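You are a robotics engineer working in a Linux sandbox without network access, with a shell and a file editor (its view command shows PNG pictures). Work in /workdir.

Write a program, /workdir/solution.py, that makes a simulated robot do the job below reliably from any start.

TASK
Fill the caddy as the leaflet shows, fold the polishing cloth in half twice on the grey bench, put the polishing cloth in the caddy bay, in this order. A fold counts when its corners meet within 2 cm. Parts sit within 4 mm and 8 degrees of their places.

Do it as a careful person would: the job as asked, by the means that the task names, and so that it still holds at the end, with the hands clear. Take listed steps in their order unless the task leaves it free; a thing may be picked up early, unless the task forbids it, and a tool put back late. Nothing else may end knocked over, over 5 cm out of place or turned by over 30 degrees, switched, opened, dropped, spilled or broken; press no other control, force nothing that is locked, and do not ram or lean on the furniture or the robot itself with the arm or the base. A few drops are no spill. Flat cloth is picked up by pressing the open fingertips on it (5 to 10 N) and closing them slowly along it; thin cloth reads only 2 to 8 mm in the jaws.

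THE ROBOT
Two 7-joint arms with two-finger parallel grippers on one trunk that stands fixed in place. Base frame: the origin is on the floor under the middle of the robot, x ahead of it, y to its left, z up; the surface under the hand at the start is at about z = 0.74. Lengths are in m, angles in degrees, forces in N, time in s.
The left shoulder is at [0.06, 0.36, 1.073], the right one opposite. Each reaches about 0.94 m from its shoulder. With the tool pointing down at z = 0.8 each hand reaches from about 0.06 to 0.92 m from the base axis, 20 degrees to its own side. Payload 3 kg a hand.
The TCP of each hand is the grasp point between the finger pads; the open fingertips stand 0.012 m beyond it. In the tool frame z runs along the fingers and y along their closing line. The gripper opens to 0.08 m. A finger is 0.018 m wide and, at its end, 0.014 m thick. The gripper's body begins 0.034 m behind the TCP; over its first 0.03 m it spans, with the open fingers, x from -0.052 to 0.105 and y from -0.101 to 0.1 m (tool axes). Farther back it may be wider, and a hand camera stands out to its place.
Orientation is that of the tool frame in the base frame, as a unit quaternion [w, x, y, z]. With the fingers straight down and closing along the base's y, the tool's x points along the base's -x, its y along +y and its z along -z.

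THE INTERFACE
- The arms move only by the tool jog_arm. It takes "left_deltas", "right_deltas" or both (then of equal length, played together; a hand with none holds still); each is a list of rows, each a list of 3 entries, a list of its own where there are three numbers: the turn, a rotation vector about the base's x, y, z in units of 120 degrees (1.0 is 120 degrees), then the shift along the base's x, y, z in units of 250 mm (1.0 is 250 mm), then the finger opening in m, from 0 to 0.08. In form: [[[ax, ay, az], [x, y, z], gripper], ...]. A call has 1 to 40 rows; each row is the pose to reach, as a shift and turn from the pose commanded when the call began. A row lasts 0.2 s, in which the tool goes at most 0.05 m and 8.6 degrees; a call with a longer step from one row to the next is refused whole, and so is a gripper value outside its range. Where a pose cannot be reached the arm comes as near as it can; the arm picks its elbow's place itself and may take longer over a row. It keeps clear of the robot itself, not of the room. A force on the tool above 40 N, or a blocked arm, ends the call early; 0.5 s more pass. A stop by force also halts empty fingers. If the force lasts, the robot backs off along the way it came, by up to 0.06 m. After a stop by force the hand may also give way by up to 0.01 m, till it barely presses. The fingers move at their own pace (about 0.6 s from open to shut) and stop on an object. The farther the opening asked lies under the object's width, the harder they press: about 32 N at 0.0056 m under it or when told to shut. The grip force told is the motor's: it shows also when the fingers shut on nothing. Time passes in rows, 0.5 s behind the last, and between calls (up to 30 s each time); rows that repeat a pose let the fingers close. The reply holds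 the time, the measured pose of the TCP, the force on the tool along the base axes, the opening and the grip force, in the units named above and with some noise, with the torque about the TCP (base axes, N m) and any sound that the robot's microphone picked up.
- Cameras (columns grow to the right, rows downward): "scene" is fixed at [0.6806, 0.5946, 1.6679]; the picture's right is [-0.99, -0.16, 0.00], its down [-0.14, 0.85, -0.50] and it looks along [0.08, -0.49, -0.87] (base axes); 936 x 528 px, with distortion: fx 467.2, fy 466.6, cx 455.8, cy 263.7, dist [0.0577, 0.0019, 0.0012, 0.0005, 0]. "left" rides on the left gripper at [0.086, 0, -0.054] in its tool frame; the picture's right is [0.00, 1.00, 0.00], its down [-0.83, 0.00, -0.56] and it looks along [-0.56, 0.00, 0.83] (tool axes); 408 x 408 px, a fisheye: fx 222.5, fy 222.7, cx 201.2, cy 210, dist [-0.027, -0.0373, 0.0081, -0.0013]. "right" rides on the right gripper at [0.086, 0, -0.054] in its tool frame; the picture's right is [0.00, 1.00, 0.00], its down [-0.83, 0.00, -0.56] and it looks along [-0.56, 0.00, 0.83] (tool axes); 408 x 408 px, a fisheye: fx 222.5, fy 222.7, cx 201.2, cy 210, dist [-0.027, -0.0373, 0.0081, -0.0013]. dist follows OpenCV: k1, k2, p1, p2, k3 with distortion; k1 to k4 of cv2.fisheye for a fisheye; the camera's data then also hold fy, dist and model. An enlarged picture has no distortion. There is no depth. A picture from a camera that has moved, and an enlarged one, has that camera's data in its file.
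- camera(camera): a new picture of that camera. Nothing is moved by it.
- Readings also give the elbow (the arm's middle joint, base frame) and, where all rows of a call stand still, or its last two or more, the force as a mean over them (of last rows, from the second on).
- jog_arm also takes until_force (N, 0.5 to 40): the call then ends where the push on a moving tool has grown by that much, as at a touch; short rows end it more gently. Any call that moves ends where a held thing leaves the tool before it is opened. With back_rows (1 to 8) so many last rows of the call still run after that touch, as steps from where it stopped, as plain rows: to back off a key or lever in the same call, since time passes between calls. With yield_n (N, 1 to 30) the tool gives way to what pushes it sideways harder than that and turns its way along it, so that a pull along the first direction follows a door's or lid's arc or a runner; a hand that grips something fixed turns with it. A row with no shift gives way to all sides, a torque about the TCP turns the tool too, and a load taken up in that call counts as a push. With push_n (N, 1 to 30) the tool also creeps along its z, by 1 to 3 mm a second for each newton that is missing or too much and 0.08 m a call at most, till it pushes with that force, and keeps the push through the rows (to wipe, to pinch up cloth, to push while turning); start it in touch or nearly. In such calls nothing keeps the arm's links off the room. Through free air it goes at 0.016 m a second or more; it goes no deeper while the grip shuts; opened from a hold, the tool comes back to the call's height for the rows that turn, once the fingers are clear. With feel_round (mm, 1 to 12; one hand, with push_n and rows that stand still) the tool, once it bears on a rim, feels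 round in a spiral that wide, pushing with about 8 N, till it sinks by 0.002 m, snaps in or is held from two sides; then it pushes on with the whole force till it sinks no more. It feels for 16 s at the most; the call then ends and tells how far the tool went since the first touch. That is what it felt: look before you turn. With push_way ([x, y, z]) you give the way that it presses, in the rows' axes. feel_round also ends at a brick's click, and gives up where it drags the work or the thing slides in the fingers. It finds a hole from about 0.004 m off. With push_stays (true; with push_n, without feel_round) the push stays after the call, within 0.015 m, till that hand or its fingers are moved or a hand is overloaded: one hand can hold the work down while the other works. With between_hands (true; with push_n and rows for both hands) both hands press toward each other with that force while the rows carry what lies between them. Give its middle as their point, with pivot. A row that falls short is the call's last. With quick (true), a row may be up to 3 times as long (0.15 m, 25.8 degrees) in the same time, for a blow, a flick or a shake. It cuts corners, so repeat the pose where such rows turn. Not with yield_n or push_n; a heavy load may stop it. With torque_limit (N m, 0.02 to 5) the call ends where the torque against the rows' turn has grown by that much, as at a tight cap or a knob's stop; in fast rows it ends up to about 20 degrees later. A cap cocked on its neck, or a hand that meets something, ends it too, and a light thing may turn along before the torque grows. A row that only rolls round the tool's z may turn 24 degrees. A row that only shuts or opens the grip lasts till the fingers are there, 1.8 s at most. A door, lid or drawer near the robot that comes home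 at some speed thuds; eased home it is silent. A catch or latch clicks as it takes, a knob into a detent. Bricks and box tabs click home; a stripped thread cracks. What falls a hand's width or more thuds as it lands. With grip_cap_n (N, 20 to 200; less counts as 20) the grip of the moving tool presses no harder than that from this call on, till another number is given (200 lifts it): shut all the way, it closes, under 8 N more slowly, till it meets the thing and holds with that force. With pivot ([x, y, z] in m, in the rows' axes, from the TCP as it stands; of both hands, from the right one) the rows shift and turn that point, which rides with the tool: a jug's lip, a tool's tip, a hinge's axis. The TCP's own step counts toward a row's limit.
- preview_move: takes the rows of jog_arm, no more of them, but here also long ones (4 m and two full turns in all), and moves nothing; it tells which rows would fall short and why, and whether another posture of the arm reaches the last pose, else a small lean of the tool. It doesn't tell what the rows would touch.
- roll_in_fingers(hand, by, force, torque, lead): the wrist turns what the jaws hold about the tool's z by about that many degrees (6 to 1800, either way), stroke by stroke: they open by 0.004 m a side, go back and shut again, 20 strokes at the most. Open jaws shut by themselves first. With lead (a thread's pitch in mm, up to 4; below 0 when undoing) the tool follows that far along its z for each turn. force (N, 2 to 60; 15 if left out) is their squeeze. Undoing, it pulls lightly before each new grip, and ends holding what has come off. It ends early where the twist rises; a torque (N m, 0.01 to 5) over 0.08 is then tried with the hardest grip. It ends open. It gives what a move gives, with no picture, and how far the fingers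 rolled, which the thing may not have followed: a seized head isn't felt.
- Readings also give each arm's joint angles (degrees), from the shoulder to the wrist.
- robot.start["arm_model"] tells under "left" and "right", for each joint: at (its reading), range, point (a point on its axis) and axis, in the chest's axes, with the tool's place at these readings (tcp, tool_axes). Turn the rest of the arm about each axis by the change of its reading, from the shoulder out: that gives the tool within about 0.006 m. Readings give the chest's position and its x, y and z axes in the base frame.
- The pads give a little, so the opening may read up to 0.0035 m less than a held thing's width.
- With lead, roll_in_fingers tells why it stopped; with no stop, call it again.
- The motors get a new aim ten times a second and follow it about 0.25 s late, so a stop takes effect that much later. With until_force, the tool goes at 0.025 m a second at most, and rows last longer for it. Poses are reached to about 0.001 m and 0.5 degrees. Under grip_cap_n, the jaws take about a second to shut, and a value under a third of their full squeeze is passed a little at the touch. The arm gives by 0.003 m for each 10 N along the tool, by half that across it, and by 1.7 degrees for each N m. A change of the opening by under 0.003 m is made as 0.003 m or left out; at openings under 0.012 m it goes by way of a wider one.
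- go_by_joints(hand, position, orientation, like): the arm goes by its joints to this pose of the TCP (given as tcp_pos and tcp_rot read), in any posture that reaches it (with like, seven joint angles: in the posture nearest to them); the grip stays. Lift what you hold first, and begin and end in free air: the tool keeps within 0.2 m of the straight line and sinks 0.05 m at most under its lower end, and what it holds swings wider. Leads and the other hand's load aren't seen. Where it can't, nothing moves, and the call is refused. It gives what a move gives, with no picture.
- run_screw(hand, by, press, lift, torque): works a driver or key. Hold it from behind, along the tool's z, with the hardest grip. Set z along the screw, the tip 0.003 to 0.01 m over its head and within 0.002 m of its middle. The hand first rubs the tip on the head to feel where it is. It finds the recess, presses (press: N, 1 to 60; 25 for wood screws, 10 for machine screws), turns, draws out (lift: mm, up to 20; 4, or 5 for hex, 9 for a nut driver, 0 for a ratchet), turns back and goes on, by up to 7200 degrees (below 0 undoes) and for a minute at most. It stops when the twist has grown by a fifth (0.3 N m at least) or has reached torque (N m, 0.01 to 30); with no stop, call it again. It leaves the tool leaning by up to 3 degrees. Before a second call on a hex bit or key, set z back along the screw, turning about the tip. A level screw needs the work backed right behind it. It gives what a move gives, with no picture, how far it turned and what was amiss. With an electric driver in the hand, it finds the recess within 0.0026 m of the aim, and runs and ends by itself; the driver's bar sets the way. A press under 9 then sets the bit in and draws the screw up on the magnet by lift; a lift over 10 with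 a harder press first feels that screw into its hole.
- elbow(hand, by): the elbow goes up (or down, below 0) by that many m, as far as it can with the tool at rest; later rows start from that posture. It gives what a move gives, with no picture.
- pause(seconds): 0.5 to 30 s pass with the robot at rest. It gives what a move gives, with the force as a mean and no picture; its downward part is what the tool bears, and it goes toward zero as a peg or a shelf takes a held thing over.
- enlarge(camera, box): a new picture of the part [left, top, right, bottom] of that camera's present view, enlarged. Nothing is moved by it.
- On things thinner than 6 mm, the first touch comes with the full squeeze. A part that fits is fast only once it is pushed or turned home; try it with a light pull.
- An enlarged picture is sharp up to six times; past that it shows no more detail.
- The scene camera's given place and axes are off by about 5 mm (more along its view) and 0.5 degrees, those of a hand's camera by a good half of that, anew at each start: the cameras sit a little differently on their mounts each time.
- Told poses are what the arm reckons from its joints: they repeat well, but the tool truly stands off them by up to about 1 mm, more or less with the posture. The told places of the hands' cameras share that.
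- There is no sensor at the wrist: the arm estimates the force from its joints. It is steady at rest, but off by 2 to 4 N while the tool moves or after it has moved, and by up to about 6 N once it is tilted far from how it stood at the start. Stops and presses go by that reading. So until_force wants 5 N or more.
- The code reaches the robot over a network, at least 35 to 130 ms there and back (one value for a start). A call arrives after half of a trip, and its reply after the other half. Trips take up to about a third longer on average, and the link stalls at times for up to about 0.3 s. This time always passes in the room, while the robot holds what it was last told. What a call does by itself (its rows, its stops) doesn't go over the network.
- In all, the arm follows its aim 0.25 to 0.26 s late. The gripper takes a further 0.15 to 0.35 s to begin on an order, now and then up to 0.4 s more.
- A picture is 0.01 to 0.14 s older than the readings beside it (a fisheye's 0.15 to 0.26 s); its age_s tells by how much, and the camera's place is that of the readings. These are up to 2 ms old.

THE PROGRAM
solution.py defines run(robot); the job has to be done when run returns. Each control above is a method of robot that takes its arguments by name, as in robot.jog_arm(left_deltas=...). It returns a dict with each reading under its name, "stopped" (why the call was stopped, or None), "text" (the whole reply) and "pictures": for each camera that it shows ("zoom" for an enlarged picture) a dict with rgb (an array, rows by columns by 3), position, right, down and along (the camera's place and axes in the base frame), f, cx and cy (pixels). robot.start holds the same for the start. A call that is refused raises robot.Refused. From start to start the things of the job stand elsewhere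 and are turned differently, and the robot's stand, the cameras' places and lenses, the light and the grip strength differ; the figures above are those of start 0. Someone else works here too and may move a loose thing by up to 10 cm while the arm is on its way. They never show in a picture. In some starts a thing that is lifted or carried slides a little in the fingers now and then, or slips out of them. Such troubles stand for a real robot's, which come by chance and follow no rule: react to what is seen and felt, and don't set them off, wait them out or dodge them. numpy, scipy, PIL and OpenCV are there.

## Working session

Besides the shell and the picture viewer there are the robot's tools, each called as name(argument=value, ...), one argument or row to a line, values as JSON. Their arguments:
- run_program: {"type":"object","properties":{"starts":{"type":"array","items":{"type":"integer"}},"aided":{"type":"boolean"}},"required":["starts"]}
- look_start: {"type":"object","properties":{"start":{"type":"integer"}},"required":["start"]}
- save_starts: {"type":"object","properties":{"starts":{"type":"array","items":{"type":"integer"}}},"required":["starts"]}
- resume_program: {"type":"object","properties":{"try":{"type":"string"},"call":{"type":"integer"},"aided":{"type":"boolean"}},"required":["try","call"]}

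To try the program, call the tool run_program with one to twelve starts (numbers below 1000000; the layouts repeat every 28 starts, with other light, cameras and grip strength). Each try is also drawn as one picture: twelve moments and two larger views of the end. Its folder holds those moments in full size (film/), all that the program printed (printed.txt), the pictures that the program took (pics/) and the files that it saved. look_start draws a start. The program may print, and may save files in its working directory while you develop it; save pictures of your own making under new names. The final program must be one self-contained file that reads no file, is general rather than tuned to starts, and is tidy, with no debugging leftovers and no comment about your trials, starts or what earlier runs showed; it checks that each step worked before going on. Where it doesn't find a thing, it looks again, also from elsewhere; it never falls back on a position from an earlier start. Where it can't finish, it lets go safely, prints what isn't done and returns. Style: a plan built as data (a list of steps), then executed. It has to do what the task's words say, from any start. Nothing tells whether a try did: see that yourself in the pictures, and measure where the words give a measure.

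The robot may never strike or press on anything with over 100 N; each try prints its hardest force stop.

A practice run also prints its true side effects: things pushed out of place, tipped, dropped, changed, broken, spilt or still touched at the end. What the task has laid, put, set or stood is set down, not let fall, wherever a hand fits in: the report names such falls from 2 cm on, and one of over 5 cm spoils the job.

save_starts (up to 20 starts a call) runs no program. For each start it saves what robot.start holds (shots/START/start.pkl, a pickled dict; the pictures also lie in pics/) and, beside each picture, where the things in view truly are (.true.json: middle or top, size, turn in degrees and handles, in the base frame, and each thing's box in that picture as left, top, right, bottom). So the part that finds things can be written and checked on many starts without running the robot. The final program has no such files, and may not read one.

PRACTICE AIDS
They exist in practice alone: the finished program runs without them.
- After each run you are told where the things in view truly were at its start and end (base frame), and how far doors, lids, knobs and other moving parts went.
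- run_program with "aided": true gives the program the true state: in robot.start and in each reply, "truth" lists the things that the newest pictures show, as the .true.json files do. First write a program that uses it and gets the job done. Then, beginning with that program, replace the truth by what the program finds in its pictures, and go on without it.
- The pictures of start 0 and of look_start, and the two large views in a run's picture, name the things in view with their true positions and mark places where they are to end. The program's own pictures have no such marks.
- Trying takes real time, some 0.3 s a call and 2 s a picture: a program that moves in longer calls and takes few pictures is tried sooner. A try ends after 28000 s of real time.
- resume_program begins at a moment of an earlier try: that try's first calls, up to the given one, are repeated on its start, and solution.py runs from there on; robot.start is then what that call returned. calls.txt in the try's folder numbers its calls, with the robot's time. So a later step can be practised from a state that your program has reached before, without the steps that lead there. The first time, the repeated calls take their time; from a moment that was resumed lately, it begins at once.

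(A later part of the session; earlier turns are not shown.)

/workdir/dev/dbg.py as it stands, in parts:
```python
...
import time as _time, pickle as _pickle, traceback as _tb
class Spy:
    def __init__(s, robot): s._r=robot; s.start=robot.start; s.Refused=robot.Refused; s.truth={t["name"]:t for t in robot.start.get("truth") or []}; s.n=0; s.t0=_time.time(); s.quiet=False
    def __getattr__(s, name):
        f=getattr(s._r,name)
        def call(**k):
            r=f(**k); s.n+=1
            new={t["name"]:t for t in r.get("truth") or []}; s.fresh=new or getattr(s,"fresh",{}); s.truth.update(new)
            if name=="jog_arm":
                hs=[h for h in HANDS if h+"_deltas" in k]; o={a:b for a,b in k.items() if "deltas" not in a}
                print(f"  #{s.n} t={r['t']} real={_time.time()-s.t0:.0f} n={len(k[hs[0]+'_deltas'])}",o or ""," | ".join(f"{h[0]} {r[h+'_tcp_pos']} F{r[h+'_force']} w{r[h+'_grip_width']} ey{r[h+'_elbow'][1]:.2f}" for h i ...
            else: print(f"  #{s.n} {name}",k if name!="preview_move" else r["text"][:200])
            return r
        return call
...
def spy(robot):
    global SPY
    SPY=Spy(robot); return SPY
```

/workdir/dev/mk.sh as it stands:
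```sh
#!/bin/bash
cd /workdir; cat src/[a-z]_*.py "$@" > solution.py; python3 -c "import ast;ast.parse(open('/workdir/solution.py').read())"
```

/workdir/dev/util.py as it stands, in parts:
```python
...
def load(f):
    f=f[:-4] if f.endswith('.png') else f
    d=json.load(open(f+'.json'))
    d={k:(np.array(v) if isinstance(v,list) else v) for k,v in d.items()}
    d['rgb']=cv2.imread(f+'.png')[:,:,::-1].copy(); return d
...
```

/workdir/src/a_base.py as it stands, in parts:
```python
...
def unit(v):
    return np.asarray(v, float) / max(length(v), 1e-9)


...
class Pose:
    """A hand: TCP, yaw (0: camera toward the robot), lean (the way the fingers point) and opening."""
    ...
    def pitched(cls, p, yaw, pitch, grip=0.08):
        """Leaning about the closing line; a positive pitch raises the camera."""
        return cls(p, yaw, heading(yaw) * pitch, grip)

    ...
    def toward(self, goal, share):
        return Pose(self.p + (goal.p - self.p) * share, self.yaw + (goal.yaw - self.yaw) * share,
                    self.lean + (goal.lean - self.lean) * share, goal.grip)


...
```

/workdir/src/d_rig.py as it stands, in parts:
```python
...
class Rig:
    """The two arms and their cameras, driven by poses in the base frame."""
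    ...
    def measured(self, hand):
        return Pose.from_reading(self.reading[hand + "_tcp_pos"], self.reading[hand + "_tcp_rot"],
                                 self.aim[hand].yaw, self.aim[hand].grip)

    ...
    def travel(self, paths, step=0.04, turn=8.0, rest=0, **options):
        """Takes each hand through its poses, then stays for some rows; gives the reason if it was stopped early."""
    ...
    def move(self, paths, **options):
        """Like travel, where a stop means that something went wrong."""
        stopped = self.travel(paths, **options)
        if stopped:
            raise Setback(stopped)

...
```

```bash
cd /workdir; sed -e 's/  *[a-z]* joints allow a turn[^]]*\]//' runs/044_start15/printed.txt | cut -c1-210 | head -95
```

```text
  #1 t=1.4 real=2 n=4  l [0.5, 0.3302, 1.0001] F[-0.8, -2.1, 0.5] w0.0799 ey0.36
  #2 t=3.5 real=4 n=7  r [0.4495, -0.0498, 1.0199] F[-0.1, 0.0, 0.4] w0.0799 ey-0.31
  #3 camera {'camera': 'right'}
   > find_front   -> 0.5202 
  #4 t=5.7 real=9 n=7  r [0.6204, -0.0302, 1.0399] F[0.2, -0.3, -0.9] w0.0799 ey-0.28
  #5 camera {'camera': 'right'}
  #6 t=7.9 real=14 n=7  r [0.6301, -0.0296, 0.8749] F[0.8, -0.8, 0.6] w0.0799 ey-0.26
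  #7 camera {'camera': 'right'}
  #8 t=12.1 real=21 n=17  r [0.6599, -0.0298, 0.8746] F[-1.8, 0.3, 0.7] w0.0799 ey-0.27
  #9 camera {'camera': 'right'}
  #10 t=14.1 real=26 n=6  r [0.5401, -0.0299, 0.8746] F[0.4, 0.5, -0.7] w0.0799 ey-0.28
  #11 camera {'camera': 'right'}
  #12 t=17.6 real=32 n=14  r [0.5503, -0.0299, 0.8753] F[0.0, 0.2, 0.3] w0.0799 ey-0.33
  #13 camera {'camera': 'right'}
   > fit_mount   -> ([0.0055, 0.0037, 0.0025, -0.0199, -0.0042, -0.0107], 0.5232) 
  #14 t=22.2 real=40 n=18  r [0.5092, -0.2761, 0.9767] F[-0.4, 0.1, 0.2] w0.0799 ey-0.33
  #15 t=23.7 real=42 n=4  r [0.5, -0.3298, 1.0002] F[-0.9, 0.1, 0.0] w0.0799 ey-0.32
  #16 t=26.5 real=47 n=11  l [0.6223, 0.0305, 1.0398] F[-0.8, 0.7, -1.7] w0.0799 ey0.27
  #17 camera {'camera': 'left'}
  #18 t=28.7 real=51 n=7  l [0.6328, 0.0298, 0.8747] F[-1.1, 0.2, -0.5] w0.0799 ey0.25
  #19 camera {'camera': 'left'}
  #20 t=32.9 real=58 n=17  l [0.6628, 0.0301, 0.8749] F[-0.6, 1.2, -1.3] w0.0799 ey0.26
  #21 camera {'camera': 'left'}
  #22 t=34.8 real=63 n=6  l [0.5436, 0.0302, 0.8752] F[0.8, -0.6, -0.7] w0.0799 ey0.27
  #23 camera {'camera': 'left'}
  #24 t=38.4 real=69 n=14  l [0.5527, 0.0296, 0.8747] F[-0.4, -0.4, 0.5] w0.0799 ey0.32
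  #25 camera {'camera': 'left'}
   > fit_mount   -> ([0.005, 0.001, -0.0077, -0.0046, 0.0008, 0.0014], 0.5319) 
  #26 t=43.0 real=77 n=18  l [0.5096, 0.2759, 0.9775] F[-2.0, -0.5, -1.1] w0.0799 ey0.34
  #27 t=44.4 real=80 n=4  l [0.4996, 0.3302, 1.0002] F[-0.2, -0.7, 0.4] w0.0799 ey0.33
  #28 t=47.1 real=84 n=10  r [0.6617, -0.1795, 0.9859] F[-1.6, -1.2, 0.9] w0.0799 ey-0.36
  #29 camera {'camera': 'right'}
   > find_part pocket spray  -> {'foot': '[0.737, -0.2104, 0.74]', 'axis': '[0.0, 0.0, 1.0]'} TRUE [0.738, -0.225, 0.789] tilt 0 z [0.74, 0.838]
   > find_part swab tube  -> {'foot': '[0.8286, -0.2107, 0.74]', 'axis': '[0.0, 0.0, 1.0]'} TRUE [0.83, -0.226, 0.776] tilt 0 z [0.74, 0.812]
   > find_part dusting brush  -> {'foot': '[0.6286, -0.2033, 0.74]', 'axis': '[0.0, 0.0, 1.0]'} TRUE [0.627, -0.216, 0.781] tilt 0 z [0.74, 0.823]
  #30 t=50.6 real=91 n=9  l [0.7358, 0.3298, 1.0774] F[-1.7, -0.1, 0.5] w0.0799 ey0.38
  #31 camera {'camera': 'left'}
   > find_caddy   -> {'centre': '[0.8547, 0.2524]', 'yaw': '-9.0000'} TRUE [0.854, 0.251, 0.752] -9.0
  #32 t=54.7 real=100 n=11  r [0.7365, -0.2099, 0.8807] F[-0.6, -0.2, -0.1] w0.068 ey-0.41
  #33 camera {'camera': 'right'}
   > find_part pocket spray  -> {'foot': '[0.7277, -0.2196, 0.74]', 'axis': '[0.0, 0.0, 1.0]'} TRUE [0.738, -0.225, 0.789] tilt 0 z [0.74, 0.838]
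  #34 t=55.9 real=103 n=1  r [0.7276, -0.2189, 0.8584] F[-1.0, -0.6, 0.7] w0.068 ey-0.42
  #35 t=58.8 real=107 n=11 {'until_force': 8} r [0.7275, -0.2193, 0.806] F[0.2, -0.7, 1.1] w0.068 ey-0.41
  #36 t=60.2 real=110 n=1 {'grip_cap_n': 40} r [0.7275, -0.2193, 0.8062] F[0.2, -0.6, 1.2] w0.0308 ey-0.41
  #37 t=63.9 real=118 n=15  r [0.6113, 0.0006, 0.8312] F[-0.3, 0.6, -0.2] w0.0308 ey-0.33
  #38 t=66.0 real=123 n=8 {'until_force': 6} r [0.6114, -0.0005, 0.8065] F[-0.3, 0.0, 1.3] w0.0308 ey-0.33 stopped in row 7 (right hand): the force on the tool changed by as much as was asked; the commanded pos
  #39 t=67.2 real=124 n=1  r [0.6114, -0.0005, 0.8064] F[-0.3, 0.0, 0.9] w0.0538 ey-0.33
  #40 t=68.2 real=126 n=2  r [0.6119, -0.0005, 0.8746] F[0.0, 0.4, 0.1] w0.0538 ey-0.34
  #41 t=70.9 real=129 n=10  r [0.5001, -0.3296, 0.9996] F[0.0, -0.3, -1.1] w0.0797 ey-0.26
  #42 t=74.0 real=134 n=12  l [0.5923, 0.0369, 0.9447] F[0.4, 2.0, 0.6] w0.0799 ey0.33
  #43 camera {'camera': 'left'}
   > find_part pocket spray  -> {'foot': '[0.621, 0.0034, 0.74]', 'axis': '[0.0, 0.0, 1.0]'} TRUE [0.62, 0.005, 0.789] tilt 0 z [0.74, 0.838]
   > find_part swab tube  -> {'foot': '[0.8369, -0.2299, 0.74]', 'axis': '[0.0, 0.0, 1.0]'} TRUE [0.83, -0.226, 0.776] tilt 0 z [0.74, 0.812]
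   > find_part dusting brush  -> {'foot': '[0.6293, -0.2206, 0.74]', 'axis': '[0.0, 0.0, 1.0]'} TRUE [0.627, -0.216, 0.781] tilt 0 z [0.74, 0.823]
  #44 t=77.4 real=141 n=8  l [0.6204, 0.0036, 0.8809] F[-1.7, 0.7, 0.7] w0.068 ey0.27
  #45 camera {'camera': 'left'}
   > find_part pocket spray  -> {'foot': '[0.6212, 0.004, 0.74]', 'axis': '[0.0, 0.0, 1.0]'} TRUE [0.62, 0.005, 0.789] tilt 0 z [0.74, 0.838]
  #46 t=78.9 real=145 n=1  l [0.6204, 0.0044, 0.8577] F[0.3, 1.2, -0.7] w0.068 ey0.27
  #47 t=81.8 real=148 n=11 {'until_force': 8} l [0.6209, 0.004, 0.8058] F[0.5, -1.0, 1.5] w0.068 ey0.26
  #48 t=83.0 real=150 n=1 {'grip_cap_n': 40} l [0.6209, 0.004, 0.806] F[0.6, -1.2, 1.5] w0.031 ey0.26
  #49 t=87.2 real=161 n=18  l [0.8048, 0.3601, 0.8702] F[-0.7, 0.1, -2.2] w0.0308 ey0.38
  #50 enlarge {'camera': 'left', 'box': [143, 149, 245, 251]}
   > find_socket pocket spray [0.8053, 0.3594] -> [0.8049, 0.3585] 
   > find_foot pocket spray [0.8056, 0.3601, 0.8042] -> [0.8053, 0.3603, 0.8042] TRUE [0.803, 0.36, 0.853] tilt 0 z [0.804, 0.902]
  #51 t=89.1 real=165 n=5  l [0.8044, 0.358, 0.8343] F[-1.0, 0.1, -1.1] w0.0308 ey0.38
  #52 t=90.3 real=168 n=3  l [0.8053, 0.3582, 0.8353] F[-1.5, 0.3, -1.0] w0.0308 ey0.38
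  #53 t=91.6 real=170 n=3  l [0.8048, 0.3594, 0.835] F[-1.0, -0.5, -1.0] w0.0308 ey0.38
  #54 t=93.2 real=174 n=5 {'until_force': 6} l [0.8051, 0.3589, 0.8126] F[0.0, -1.8, -0.8] w0.0308 ey0.38
  #55 t=94.5 real=176 n=1  l [0.8052, 0.359, 0.814] F[-0.7, -1.3, -0.4] w0.0538 ey0.38
  #56 t=95.5 real=179 n=2  l [0.8043, 0.3588, 0.8744] F[0.4, 0.0, -0.9] w0.0538 ey0.38
  #57 t=98.4 real=183 n=11  r [0.797, -0.2154, 0.9439] F[-1.4, 0.2, 0.9] w0.0797 ey-0.39
  #58 camera {'camera': 'right'}
   > find_part swab tube  -> {'foot': '[0.8236, -0.2144, 0.74]', 'axis': '[0.0, 0.0, 1.0]'} TRUE [0.83, -0.226, 0.776] tilt 0 z [0.74, 0.812]
  #59 t=101.4 real=189 n=8  r [0.8237, -0.2137, 0.8804] F[0.4, -0.1, -0.4] w0.0569 ey-0.37
  #60 camera {'camera': 'right'}
   > find_part swab tube  -> {'foot': '[0.8188, -0.22, 0.74]', 'axis': '[0.0, 0.0, 1.0]'} TRUE [0.83, -0.226, 0.776] tilt 0 z [0.74, 0.812]
  #61 t=102.9 real=194 n=2  r [0.8182, -0.2193, 0.832] F[0.8, 0.0, -0.2] w0.0569 ey-0.38
  #62 t=104.8 real=196 n=6 {'until_force': 8} r [0.8186, -0.2196, 0.8058] F[-0.5, -0.5, 0.0] w0.0569 ey-0.38
  #63 t=106.4 real=198 n=1 {'grip_cap_n': 40} r [0.8186, -0.2198, 0.8061] F[-0.3, -0.7, 0.1] w0.0209 ey-0.38
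  #64 t=110.3 real=205 n=16  r [0.6119, 0.0004, 0.8307] F[0.4, -0.2, -0.8] w0.0207 ey-0.35
  #65 t=112.4 real=210 n=8 {'until_force': 6} r [0.6122, 0.0008, 0.8062] F[0.4, 0.5, -0.5] w0.0205 ey-0.34 stopped in row 7 (right hand): the force on the tool changed by as much as was asked; the commanded pos
  #66 t=113.7 real=213 n=1  r [0.6122, 0.0008, 0.8062] F[0.2, 0.5, -0.5] w0.0427 ey-0.34
  #67 t=114.7 real=215 n=2  r [0.6117, -0.0005, 0.8742] F[1.1, -0.4, -1.7] w0.0427 ey-0.35
  #68 t=117.8 real=220 n=10  r [0.5347, -0.2224, 0.9599] F[-1.1, 0.4, 0.3] w0.0796 ey-0.42 stopped in row 9 (right hand): the arm was blocked; the commanded pose is now the measured one the right forearm leant 
SETBACK stopped in row 9 (right hand): the arm was blocked; the commanded pose is now the measured one
  #69 camera {'camera': 'left'}
  #70 t=119.2 real=225 n=1  l [0.8053, 0.3583, 0.8748] F[-1.1, -0.1, 0.1] w0.0698 ey0.38 stops so far: 1
  #71 t=121.8 real=229 n=9  l [0.5001, 0.3298, 0.9999] F[-0.9, -0.1, -0.3] w0.0797 ey0.34 stops so far: 1
  #72 camera {'camera': 'right'}
  #73 t=123.1 real=232 n=1  r [0.5347, -0.2226, 0.9598] F[-0.1, 0.0, 0.0] w0.0697 ey-0.42 stops so far: 1
  #74 t=125.3 real=235 n=3  r [0.5262, -0.2408, 0.968] F[-0.1, 0.1, -0.5] w0.0796 ey-0.42 stopped in row 2 (right hand): the arm was blocked (forearm on something outside); the commanded pose is now t the right
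Traceback (most recent call last):
  File "solution.py", line 797, in run
    try: filler.seat(part); break
         ~~~~~~~~~~~^^^^^^
```

```bash
cd /workdir; python3 - <<'E'
import pickle,numpy as np
d=pickle.load(open('shots/17/start.pkl','rb')); import pprint; pprint.pprint(d['arm_model']['right'],width=200)
E
grep -h " r \[" runs/044_start7/printed.txt | sed -e 's/  *[a-z]* joints allow a turn[^]]*\]//' | cut -c1-110 | head -12;  grep -h " r \[" runs/044_start22/printed.txt | sed -e 's/.* r \[/[/; s/F.*ey/ ey/; s/  *right joints.*//' | tr '\n' ';'
```

```text
{'at': [6.1, -13.53, 6.98, 145.87, 2.22, 47.61, 11.15],
 'axis': [[0.0, 0.0, 1.0], [-0.1062, 0.9943, 0.0], [-0.2326, -0.0248, 0.9722], [-0.2229, 0.9744, -0.0284], [0.7238, 0.1459, -0.6744], [-0.1974, 0.9803, 0.0001], [-0.0004, 0.0001, -1.0]],
 'point': [[0.06, -0.36, 0.0], [0.06, -0.36, 0.0], [-0.0135, -0.3679, 0.3072], [0.0646, -0.3494, 0.3264], [0.3964, -0.2793, 0.1283], [0.3964, -0.2793, 0.1283], [0.4826, -0.2619, 0.0212]],
 'range': [[-164.0, 164.0], [-99.0, 99.0], [-164.0, 164.0], [6.0, 174.0], [-164.0, 164.0], [-33.0, 179.0], [-209.0, 119.0]],
 'slides': [False, False, False, False, False, False, False],
 'tcp': [0.4826, -0.2619, -0.0788],
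 'tool_axes': [[-1.0, -0.0042, 0.0004], [-0.0042, 1.0, 0.0001], [-0.0004, 0.0001, -1.0]]}
  #2 t=3.6 real=4 n=7  r [0.4502, -0.0496, 1.0202] F[1.0, -1.0, -0.6] w0.0799 ey-0.31
  #4 t=6.0 real=9 n=8  r [0.6734, -0.0301, 1.0399] F[0.5, -0.2, 0.0] w0.0799 ey-0.25
  #6 t=8.2 real=14 n=7  r [0.683, -0.0302, 0.875] F[2.4, -0.8, -0.7] w0.0799 ey-0.24
  #8 t=12.3 real=20 n=17  r [0.713, -0.0299, 0.8746] F[-0.8, -0.1, 0.5] w0.0799 ey-0.25
  #10 t=14.3 real=26 n=6  r [0.5927, -0.0305, 0.875] F[0.1, -1.5, -0.5] w0.0799 ey-0.27
  #12 t=17.9 real=33 n=14  r [0.603, -0.0299, 0.8751] F[0.4, -0.5, 0.7] w0.0799 ey-0.32
  #14 t=22.4 real=40 n=18  r [0.5187, -0.2757, 0.977] F[-0.2, -0.7, -0.9] w0.0799 ey-0.34
  #15 t=23.9 real=42 n=4  r [0.4998, -0.3308, 1.0003] F[0.7, -0.3, -0.4] w0.0799 ey-0.33
  #28 t=47.1 real=84 n=10  r [0.7081, -0.1797, 0.9867] F[-0.7, -1.0, -0.4] w0.0799 ey-0.34
  #30 t=51.2 real=92 n=13  r [0.6357, -0.084, 0.9861] F[0.5, -1.7, -0.9] w0.0799 ey-0.35
  #32 t=55.3 real=101 n=10  r [0.7567, -0.2901, 1.0] F[0.3, -0.3, -1.7] w0.0799 ey-0.42 stopped in row 8 (righ
  #37 t=59.0 real=110 n=1  r [0.7566, -0.2901, 0.9998] F[0.4, -0.4, -1.9] w0.07 ey-0.42 stops so far: 1
[0.4495, -0.0503, 1.0203]  ey-0.31;[0.3767, -0.0301, 1.0397]  ey-0.32;[0.3864, -0.0301, 0.875]  ey-0.28;[0.4165, -0.0303, 0.875]  ey-0.28;[0.297, -0.0309, 0.8754]  ey-0.29;[0.3067, -0.03, 0.8752]  ey-0.29;[0.465, -0.2759, 0.9775]  ey-0.33;[0.4997, -0.3304, 1.0006]  ey-0.33;[0.4123, -0.1795, 0.9863]  ey-0.27;[0.4879, -0.2773, 0.8806]  ey-0.35;[0.4885, -0.2762, 0.8577]  ey-0.36;[0.4893, -0.276, 0.806]  ey-0.37;[0.4892, -0.276, 0.806]  ey-0.37;[0.3626, -0.0301, 0.831]  ey-0.30;[0.3626, -0.0297, 0.8062]  ey-0.29 stopped in row 7 (right hand): the force on the tool changed by as much as was asked; the commanded pose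 now l;[0.3626, -0.0297, 0.8062]  ey-0.29;[0.3624, -0.03, 0.8748]  ey-0.30;[0.5002, -0.3305, 1.0003]  ey-0.32;[0.5281, -0.2453, 0.9447]  ey-0.32;[0.5779, -0.2767, 0.8809]  ey-0.41;[0.5783, -0.2755, 0.832]  ey-0.42;[0.5787, -0.2758, 0.8059]  ey-0.42;[0.5788, -0.2759, 0.806]  ey-0.42;[0.3625, -0.0008, 0.8308]  ey-0.31;[0.3624, -0.0007, 0.8061]  ey-0.30 stopped in row 7 (right hand): the force on the tool changed by as much as was asked; the commanded pose now l;[0.3624, -0.0007, 0.8061]  ey-0.30;[0.3627, -0.0013, 0.8743]  ey-0.32;[0.4999, -0.3301, 0.9999]  ey-0.29;[0.3597, -0.2391, 0.9443]  ey-0.26;[0.4004, -0.2469, 0.869]  ey-0.30;[0.4009, -0.2483, 0.8427]  ey-0.32;[0.4007, -0.2483, 0.794]  ey-0.38;[0.4007, -0.2485, 0.7939]  ey-0.38;[0.362, -0.0301, 0.8186]  ey-0.17;[0.3624, -0.0304, 0.7935]  ey-0.15 stopped in row 7 (right hand): the force on the tool changed by as much as was asked; the commanded pose now l;[0.3625, -0.0305, 0.7934]  ey-0.15;[0.3618, -0.0302, 0.8744]  ey-0.23;[0.4996, -0.331, 1.0]  ey-0.27;[0.4999, -0.3304, 0.9999]  ey-0.27;
```

```bash
cd /workdir; python3 - <<'E'
p='dev/dbg.py'; s=open(p).read()
s=s.replace('''class Spy:''','''_LOG=open("log.txt","w"); _print=print
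def print(*a,**k):
    _print(*a,file=_LOG,flush=True)
    if not str(a[0] if a else "").startswith(" "): _print(*a)
class Spy:''')
s=s.replace('''if not l.startswith(("t:","left_","right_","chest","stopped"))''','''if not l.startswith(("t:","left_","right_","chest","stopped","left joints","right joints"))''')
open(p,'w').write(s)
E
cat > dev/t3.py <<'E'
def chain(model, q):
    pts=np.array(model["point"],float); ax=np.array(model["axis"],float); R=np.eye(3); t=np.zeros(3); out=[]
    for p,a,d in zip(pts,ax,np.radians(np.array(q)-model["at"])):
        out.append(R@p+t); M=Rotation.from_rotvec(unit(a)*d).as_matrix(); t=R@(p-M@p)+t; R=R@M
    return np.array(out), R@model["tcp"]+t, R@np.array(model["tool_axes"]).T
def swivel(rig,h):
    r=rig.reading; pts,_,_=chain(rig.robot.start["arm_model"][h],r[h+"_joint angles"])
    n=unit(pts[5]-pts[0]); side=unit(np.cross([0,0,1],n)); up=np.cross(n,side); e=pts[3]-pts[0]
    return round(float(np.degrees(np.arctan2(e@side,e@up))),1)
def swing(rig,h,deg):
    model=rig.robot.start["arm_model"][h]; q0=np.array(rig.reading[h+"_joint angles"]); pts,p,R=chain(model,q0)
    n=unit(pts[5]-pts[0]); e=pts[0]+Rotation.from_rotvec(-n*np.radians(deg-swivel(rig,h))).apply(pts[3]-pts[0])
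    def f(q):
        a,b,c=chain(model,q); return np.r_[b-p,0.2*(c-R).ravel(),a[3]-e,1e-5*(q-q0)]
    lo,hi=np.array(model["range"]).T
    q=least_squares(f,np.clip(q0,lo+1,hi-1),bounds=(lo,hi)).x; t0=rig.reading["t"]
    rig.reading=rig.robot.go_by_joints(hand=h,position=rig.reading[h+"_tcp_pos"],orientation=rig.reading[h+"_tcp_rot"],like=q.tolist())
    rig.aim[h]=rig.measured(h)
    print(" SWING",deg,q.round(),"->",rig.reading[h+"_joint angles"],swivel(rig,h),rig.reading["t"]-t0, rig.reading[h+"_tcp_pos"])
def run(robot):
    rig=Rig(spy(robot)); h="right"
    def go(p,yaw,pitch=0,n=3):
        a=rig.aim[h]; b=Pose.pitched(p,yaw,pitch)
        for k in range(n):
            s=rig.travel({h:a.toward(b,(k+1)/n)})
            print(" EL",rig.aim[h].p.round(2),round(rig.aim[h].yaw),rig.reading[h+"_joint angles"],"ey",rig.reading[h+"_elbow"][1],"sw",swivel(rig,h),s or "")
    rig.move({"left":Pose([0.5,0.4,1.0])})
    for bias in (0,20,35):
        go([0.5,-0.33,1.0],0)
        if bias: swing(rig,h,bias)
        go([0.66,-0.18,0.986],-45,14); go([0.73,-0.21,0.88],12); go([0.61,0,0.88],33,10); go([0.5,-0.33,1.0],0); go([0.42,-0.22,0.88],20); go([0.36,0,0.88],50); go([0.55,-0.28,0.88],10); go([0.55,-0.2,0.88],90); go([0.55,-0.2,0.88],0)
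E
dev/mk.sh dev/dbg.py dev/t3.py
```

```text
(no output)
```

run_program(
  starts=[5],
)

```text
start 5: the program ran to its end; ended at 118 s after 93 calls; force stops 0; side effects: none; picture: runs/045_start5/film.png
truly, at the start (base frame, m): care caddy middle [0.688, 0.304, 0.752], turned -90.0 degrees; pocket spray middle [0.688, -0.325, 0.789], turned -90.0 degrees; swab tube middle [0.799, -0.313, 0.776], turned -88.0 degrees; dusting brush middle [0.59, -0.32, 0.781], turned -83.0 degrees; polishing cloth middle [0.691, -0.064, 0.755], its own corners [[0.723, 0.002, 0.746], [0.66, -0.041, 0.741], [0.649, -0.183, 0.741], [0.795, -0.037, 0.741]], 25% lying open; grey bench top [0.888, 0.025, 0.74], turned -90.0 degrees; caddy bay top [0.66, 0.304, 0.744], turned -90.0 degrees
truly, at the end (base frame, m): care caddy middle [0.688, 0.304, 0.752], turned -90.0 degrees; pocket spray middle [0.688, -0.325, 0.789], turned -90.0 degrees; swab tube middle [0.799, -0.313, 0.776], turned -88.0 degrees; dusting brush middle [0.59, -0.32, 0.781], turned -83.0 degrees; polishing cloth middle [0.691, -0.064, 0.755], its own corners [[0.723, 0.002, 0.746], [0.66, -0.041, 0.741], [0.649, -0.183, 0.741], [0.795, -0.037, 0.741]], 25% lying open; grey bench top [0.888, 0.025, 0.74], turned -90.0 degrees; caddy bay top [0.66, 0.304, 0.744], turned -90.0 degrees
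```

```bash
cd /workdir; grep -E "^ (EL|SW)|go_by" runs/045_start5/log.txt | cut -c1-200
```

```text
 EL [ 0.56 -0.31  1.01] 0 [4.9, -2.9, 1.2, 131.6, 0.1, 51.2, 6.0] ey -0.3529 sw 0.1 
 EL [ 0.53 -0.32  1.01] 0 [4.4, -7.8, 0.6, 138.1, 0.2, 49.6, 4.9] ey -0.3562 sw 0.1 
 EL [ 0.5  -0.33  1.  ] 0 [3.8, -12.8, 0.0, 144.3, 0.0, 48.4, 3.9] ey -0.359 sw -0.0 
 EL [ 0.55 -0.28  1.  ] -15 [4.5, -3.7, 5.6, 135.8, -4.9, 45.4, 28.7] ey -0.3469 sw 0.4 
 EL [ 0.61 -0.23  0.99] -30 [7.3, 6.0, 8.0, 125.0, -12.9, 45.3, 54.0] ey -0.3341 sw -0.9 
 EL [ 0.66 -0.18  0.99] -45 [12.7, 16.1, 6.9, 112.1, -20.1, 47.7, 77.5] ey -0.314 sw -2.0 
 EL [ 0.68 -0.19  0.95] -26 [7.8, 22.6, 9.8, 107.5, -16.3, 46.9, 53.5] ey -0.319 sw -3.8 
 EL [ 0.71 -0.2   0.92] -7 [2.6, 29.9, 13.4, 101.8, -14.4, 47.5, 30.6] ey -0.33 sw -6.7 
 EL [ 0.73 -0.21  0.88] 12 [-2.1, 38.1, 17.3, 94.0, -13.8, 50.0, 8.3] ey -0.345 sw -10.6 
 EL [ 0.69 -0.14  0.88] 19 [1.4, 34.0, 19.6, 102.5, -15.3, 42.7, 9.6] ey -0.327 sw -10.8 
 EL [ 0.65 -0.07  0.88] 26 [5.7, 31.9, 21.6, 107.8, -17.2, 36.8, 11.2] ey -0.3071 sw -11.2 
 EL [0.61 0.   0.88] 33 [11.8, 31.1, 22.1, 110.3, -21.1, 32.2, 14.3] ey -0.2832 sw -11.2 
 EL [ 0.57 -0.11  0.92] 22 [1.0, 14.7, 24.7, 127.5, -9.6, 32.9, 10.5] ey -0.323 sw -6.1 
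 EL [ 0.54 -0.22  0.96] 11 [-6.1, -1.0, 22.1, 138.6, 2.4, 39.2, 3.4] ey -0.3371 sw 0.4 
 EL [ 0.5  -0.33  1.  ] 0 [-14.4, -13.5, 18.2, 144.3, 5.7, 48.7, -0.4] ey -0.3361 sw 4.5 
 EL [ 0.47 -0.29  0.96] 7 [-10.9, -13.0, 20.5, 150.6, 6.9, 41.9, -2.4] ey -0.332 sw 4.7 
 EL [ 0.45 -0.26  0.92] 13 [-7.4, -10.5, 23.5, 155.4, 7.3, 34.6, -3.4] ey -0.3299 sw 4.2 
 EL [ 0.42 -0.22  0.88] 20 [-4.5, -5.5, 27.0, 158.7, 5.5, 26.5, -2.4] ey -0.326 sw 2.5 
 EL [ 0.4  -0.15  0.88] 30 [0.9, -3.3, 32.0, 156.0, 3.7, 27.0, -0.3] ey -0.3148 sw 1.7 
 EL [ 0.38 -0.07  0.88] 40 [5.4, 1.3, 36.3, 150.9, -1.8, 28.3, 3.2] ey -0.304 sw -0.8 
 EL [0.36 0.   0.88] 50 [10.9, 8.3, 38.3, 143.3, -10.3, 31.0, 8.0] ey -0.2891 sw -5.1 
 EL [ 0.42 -0.09  0.88] 37 [3.0, 4.8, 32.5, 146.9, -4.6, 29.2, 2.7] ey -0.311 sw -2.6 
 EL [ 0.49 -0.19  0.88] 23 [-3.5, 6.0, 24.9, 144.9, -5.2, 30.0, 2.5] ey -0.3318 sw -2.5 
 EL [ 0.55 -0.28  0.88] 10 [-9.1, 10.6, 17.8, 138.1, -5.8, 32.0, 3.0] ey -0.3568 sw -3.2 
 EL [ 0.55 -0.25  0.88] 37 [-9.8, 11.5, 21.4, 137.1, -7.9, 32.6, -18.8] ey -0.3539 sw -4.2 
 EL [ 0.55 -0.23  0.88] 63 [-14.2, 13.3, 28.6, 135.6, -11.2, 33.4, -40.2] ey -0.3571 sw -6.3 
 EL [ 0.55 -0.2   0.88] 90 [-15.4, 14.8, 32.6, 134.3, -14.3, 33.8, -62.0] ey -0.356 sw -7.9 
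 EL [ 0.55 -0.2   0.88] 60 [-10.6, 14.1, 27.8, 134.5, -11.8, 33.4, -33.5] ey -0.3491 sw -6.5 
 EL [ 0.55 -0.2   0.88] 30 [-5.9, 13.6, 23.3, 134.3, -9.6, 33.5, -4.8] ey -0.3431 sw -5.4 
 EL [ 0.55 -0.2   0.88] 0 [-1.4, 13.2, 19.0, 134.5, -7.6, 33.2, 23.6] ey -0.337 sw -4.3 
 EL [ 0.53 -0.24  0.92] 0 [-5.3, 3.6, 19.0, 139.7, -1.6, 36.8, 14.9] ey -0.342 sw -1.2 
 EL [ 0.52 -0.29  0.96] 0 [-7.4, -5.4, 16.6, 142.8, 2.6, 42.3, 7.1] ey -0.3429 sw 1.6 
 EL [ 0.5  -0.33  1.  ] 0 [-9.1, -13.3, 12.8, 144.3, 4.2, 48.6, 0.6] ey -0.3431 sw 3.1 
  #35 go_by_joints {'hand': 'right', 'position': [0.4996, -0.33, 1.0006], 'orientation': [0.001, -0.001, 1.0, 0.002], 'like': [-53.10115658247676, -22.600911155527502, 56.05100783282907, 143.218327846
 SWING 20 [-53. -23.  56. 143.  24.  52. -14.] -> [-49.7, -21.2, 52.9, 143.6, 22.3, 51.5, -13.2] 17.9 2.0 [0.4995, -0.3303, 1.0003]
 EL [ 0.55 -0.28  1.  ] -15 [-62.4, -12.3, 71.8, 135.5, 11.2, 46.3, 16.7] ey -0.2871 sw 12.2 
 EL [ 0.61 -0.23  0.99] -30 [-94.6, -18.2, 107.7, 124.9, 13.1, 45.6, 35.9] ey -0.244 sw 17.8 
 EL [ 0.66 -0.18  0.99] -45 [-102.8, -32.3, 116.1, 111.8, 21.8, 48.4, 50.0] ey -0.1821 sw 29.2 
 EL [ 0.68 -0.19  0.95] -26 [-115.5, -34.8, 126.6, 106.6, 25.1, 49.4, 27.6] ey -0.1892 sw 27.5 
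 EL [ 0.71 -0.2   0.92] -7 [-127.9, -38.0, 136.8, 100.7, 27.2, 50.7, 5.3] ey -0.204 sw 25.0 
 EL [ 0.73 -0.21  0.88] 12 [-133.6, -45.8, 138.4, 92.5, 35.2, 55.8, -18.9] ey -0.2021 sw 28.4 
 EL [ 0.69 -0.14  0.88] 19 [-124.5, -41.1, 138.5, 100.9, 36.2, 48.6, -21.3] ey -0.1809 sw 25.8 
 EL [ 0.65 -0.07  0.88] 26 [-117.6, -37.6, 140.5, 106.3, 35.5, 41.8, -21.7] ey -0.169 sw 22.8 
 EL [0.61 0.   0.88] 33 [-111.7, -35.6, 143.2, 109.4, 34.4, 35.3, -21.7] ey -0.158 sw 20.4 
 EL [ 0.57 -0.11  0.92] 22 [-105.1, -20.6, 131.0, 126.4, 27.7, 36.1, -15.2] ey -0.2199 sw 15.5 
 EL [ 0.54 -0.22  0.96] 11 [-96.1, 2.4, 112.3, 138.6, -2.1, 39.1, 6.7] ey -0.3501 sw -2.3 
 EL [ 0.5  -0.33  1.  ] 0 [-117.0, 24.4, 121.9, 143.3, -26.4, 53.0, 24.1] ey -0.4732 sw -22.0 
 EL [ 0.47 -0.29  0.96] 7 [-113.0, 22.8, 120.8, 149.4, -27.9, 46.3, 23.5] ey -0.4641 sw -20.2 
 EL [ 0.45 -0.26  0.92] 13 [-107.9, 18.0, 119.4, 154.4, -26.7, 37.8, 21.5] ey -0.438 sw -15.8 
 EL [ 0.42 -0.22  0.88] 20 [-97.7, 10.8, 114.8, 157.9, -21.7, 28.6, 17.2] ey -0.3951 sw -9.8 
 EL [ 0.4  -0.15  0.88] 30 [-86.9, 5.7, 117.1, 155.5, -11.8, 27.9, 11.0] ey -0.35 sw -5.1 
 EL [ 0.38 -0.07  0.88] 40 [-75.6, -2.5, 118.3, 150.6, 3.9, 28.7, -0.8] ey -0.291 sw 2.2 
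 EL [0.36 0.   0.88] 50 [-78.1, -10.2, 130.2, 143.1, 14.3, 31.4, -9.6] ey -0.241 sw 7.8 
 EL [ 0.42 -0.09  0.88] 37 [-83.8, -7.5, 121.9, 146.7, 12.5, 30.0, -9.3] ey -0.268 sw 6.4 
 EL [ 0.49 -0.19  0.88] 23 [-95.2, -11.2, 119.5, 144.5, 18.8, 31.6, -14.8] ey -0.266 sw 9.7 
 EL [ 0.55 -0.28  0.88] 10 [-110.6, -19.6, 122.0, 136.9, 29.2, 36.0, -21.2] ey -0.2471 sw 16.5 
 EL [ 0.55 -0.25  0.88] 37 [-112.4, -18.4, 126.6, 136.3, 25.8, 35.2, -42.6] ey -0.25 sw 14.7 
 EL [ 0.55 -0.23  0.88] 63 [-115.5, -17.3, 132.4, 135.3, 22.1, 34.9, -63.7] ey -0.2532 sw 12.7 
 EL [ 0.55 -0.2   0.88] 90 [-119.3, -16.7, 138.7, 134.0, 18.7, 34.8, -85.1] ey -0.2559 sw 10.9 
 EL [ 0.55 -0.2   0.88] 60 [-114.5, -18.2, 134.0, 133.7, 22.2, 35.5, -57.0] ey -0.245 sw 13.0 
 EL [ 0.55 -0.2   0.88] 30 [-109.1, -20.4, 128.7, 133.4, 26.8, 36.6, -30.5] ey -0.2309 sw 15.8 
 EL [ 0.55 -0.2   0.88] 0 [-104.2, -23.2, 123.7, 132.7, 31.6, 38.8, -3.7] ey -0.2151 sw 19.1 
 EL [ 0.53 -0.24  0.92] 0 [-93.3, -12.3, 108.1, 138.5, 18.7, 39.3, 0.5] ey -0.2721 sw 11.8 
 EL [ 0.52 -0.29  0.96] 0 [-62.7, -16.0, 72.4, 141.8, 21.6, 45.4, -6.6] ey -0.2679 sw 15.7 
 EL [ 0.5  -0.33  1.  ] 0 [-55.3, -24.3, 58.3, 143.1, 25.8, 53.2, -15.5] ey -0.246 sw 22.0 
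  #66 go_by_joints {'hand': 'right', 'position': [0.499, -0.3295, 1.0006], 'orientation': [-0.001, 0.001, 1.0, -0.001], 'like': [-66.90091608023015, -35.28990050478264, 68.27167167476694, 141.85333500
 SWING 35 [-67. -35.  68. 142.  38.  59. -25.] -> [-64.6, -32.1, 66.6, 142.1, 35.1, 57.7, -22.4] 31.3 1.1000000000000085 [0.4991, -0.3293, 1.001]
 EL [ 0.55 -0.28  1.  ] -15 [-75.5, -33.3, 82.5, 133.6, 36.8, 54.3, -1.3] ey -0.1798 sw 34.6 
 EL [ 0.61 -0.23  0.99] -30 [-86.2, -40.0, 95.0, 122.9, 40.4, 54.7, 17.7] ey -0.1469 sw 41.1 
 EL [ 0.66 -0.18  0.99] -45 [-94.2, -49.4, 101.9, 110.2, 44.2, 56.7, 36.6] ey -0.1161 sw 49.0 
 EL [ 0.68 -0.19  0.95] -26 [-104.8, -47.8, 111.2, 105.6, 44.1, 55.9, 16.7] ey -0.134 sw 44.1 
 EL [ 0.71 -0.2   0.92] -7 [-115.9, -48.6, 120.2, 99.4, 44.6, 57.2, -3.9] ey -0.1531 sw 40.5 
 EL [ 0.73 -0.21  0.88] 12 [-126.4, -51.6, 128.0, 91.8, 45.5, 59.7, -24.1] ey -0.1741 sw 38.1 
 EL [ 0.69 -0.14  0.88] 19 [-116.7, -47.1, 128.0, 100.3, 47.3, 52.9, -27.2] ey -0.1511 sw 35.3 
 EL [ 0.65 -0.07  0.88] 26 [-108.7, -43.3, 129.7, 105.8, 47.3, 45.8, -28.5] ey -0.1389 sw 31.8 
 EL [0.61 0.   0.88] 33 [-101.1, -42.2, 130.6, 108.2, 48.1, 40.6, -29.2] ey -0.1249 sw 30.7 
 EL [ 0.57 -0.11  0.92] 22 [-92.5, -28.9, 117.5, 125.2, 41.6, 40.9, -24.4] ey -0.178 sw 25.5 
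 EL [ 0.54 -0.22  0.96] 11 [-72.2, -19.9, 88.3, 137.3, 31.1, 44.1, -17.1] ey -0.235 sw 20.4 
 EL [ 0.5  -0.33  1.  ] 0 [-61.0, -28.8, 63.5, 143.1, 32.1, 54.8, -20.4] ey -0.2199 sw 27.4 
 EL [ 0.47 -0.29  0.96] 7 [-55.0, -28.2, 65.9, 149.1, 35.1, 48.6, -23.3] ey -0.219 sw 26.6 
 EL [ 0.45 -0.26  0.92] 13 [-51.5, -25.9, 71.3, 153.6, 38.4, 41.8, -26.0] ey -0.2221 sw 24.8 
 EL [ 0.42 -0.22  0.88] 20 [-52.5, -20.9, 81.2, 156.6, 40.0, 33.3, -26.8] ey -0.23 sw 20.7 
 EL [ 0.4  -0.15  0.88] 30 [-48.2, -20.8, 86.9, 153.8, 39.3, 33.7, -25.8] ey -0.2249 sw 20.8 
 EL [ 0.38 -0.07  0.88] 40 [-49.8, -20.1, 96.9, 148.9, 36.6, 34.4, -24.2] ey -0.217 sw 20.0 
 EL [0.36 0.   0.88] 50 [-54.5, -23.2, 108.3, 141.4, 37.6, 37.4, -26.1] ey -0.1938 sw 22.0 
 EL [ 0.42 -0.09  0.88] 37 [-62.5, -22.2, 103.1, 145.0, 39.1, 36.0, -28.0] ey -0.2021 sw 21.6 
 EL [ 0.49 -0.19  0.88] 23 [-79.0, -24.4, 105.1, 142.8, 41.1, 37.8, -30.5] ey -0.197 sw 23.5 
 EL [ 0.55 -0.28  0.88] 10 [-99.3, -30.3, 110.7, 135.4, 45.0, 42.2, -31.9] ey -0.1901 sw 28.2 
 EL [ 0.55 -0.25  0.88] 37 [-100.4, -26.8, 114.8, 135.0, 39.7, 40.0, -52.2] ey -0.2033 sw 24.2 
 EL [ 0.55 -0.23  0.88] 63 [-102.5, -24.3, 119.6, 134.2, 34.9, 38.7, -72.8] ey -0.212 sw 21.0 
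 EL [ 0.55 -0.2   0.88] 90 [-105.3, -22.6, 124.8, 132.9, 31.2, 38.1, -93.8] ey -0.2188 sw 18.4 
 EL [ 0.55 -0.2   0.88] 60 [-100.5, -25.6, 120.1, 132.6, 36.1, 39.5, -66.8] ey -0.2018 sw 22.0 
 EL [ 0.55 -0.2   0.88] 30 [-96.4, -29.3, 115.9, 132.2, 41.6, 41.7, -40.7] ey -0.1829 sw 26.1 
 EL [ 0.55 -0.2   0.88] 0 [-92.4, -34.3, 111.6, 131.6, 47.8, 44.8, -14.5] ey -0.16 sw 31.6 
```

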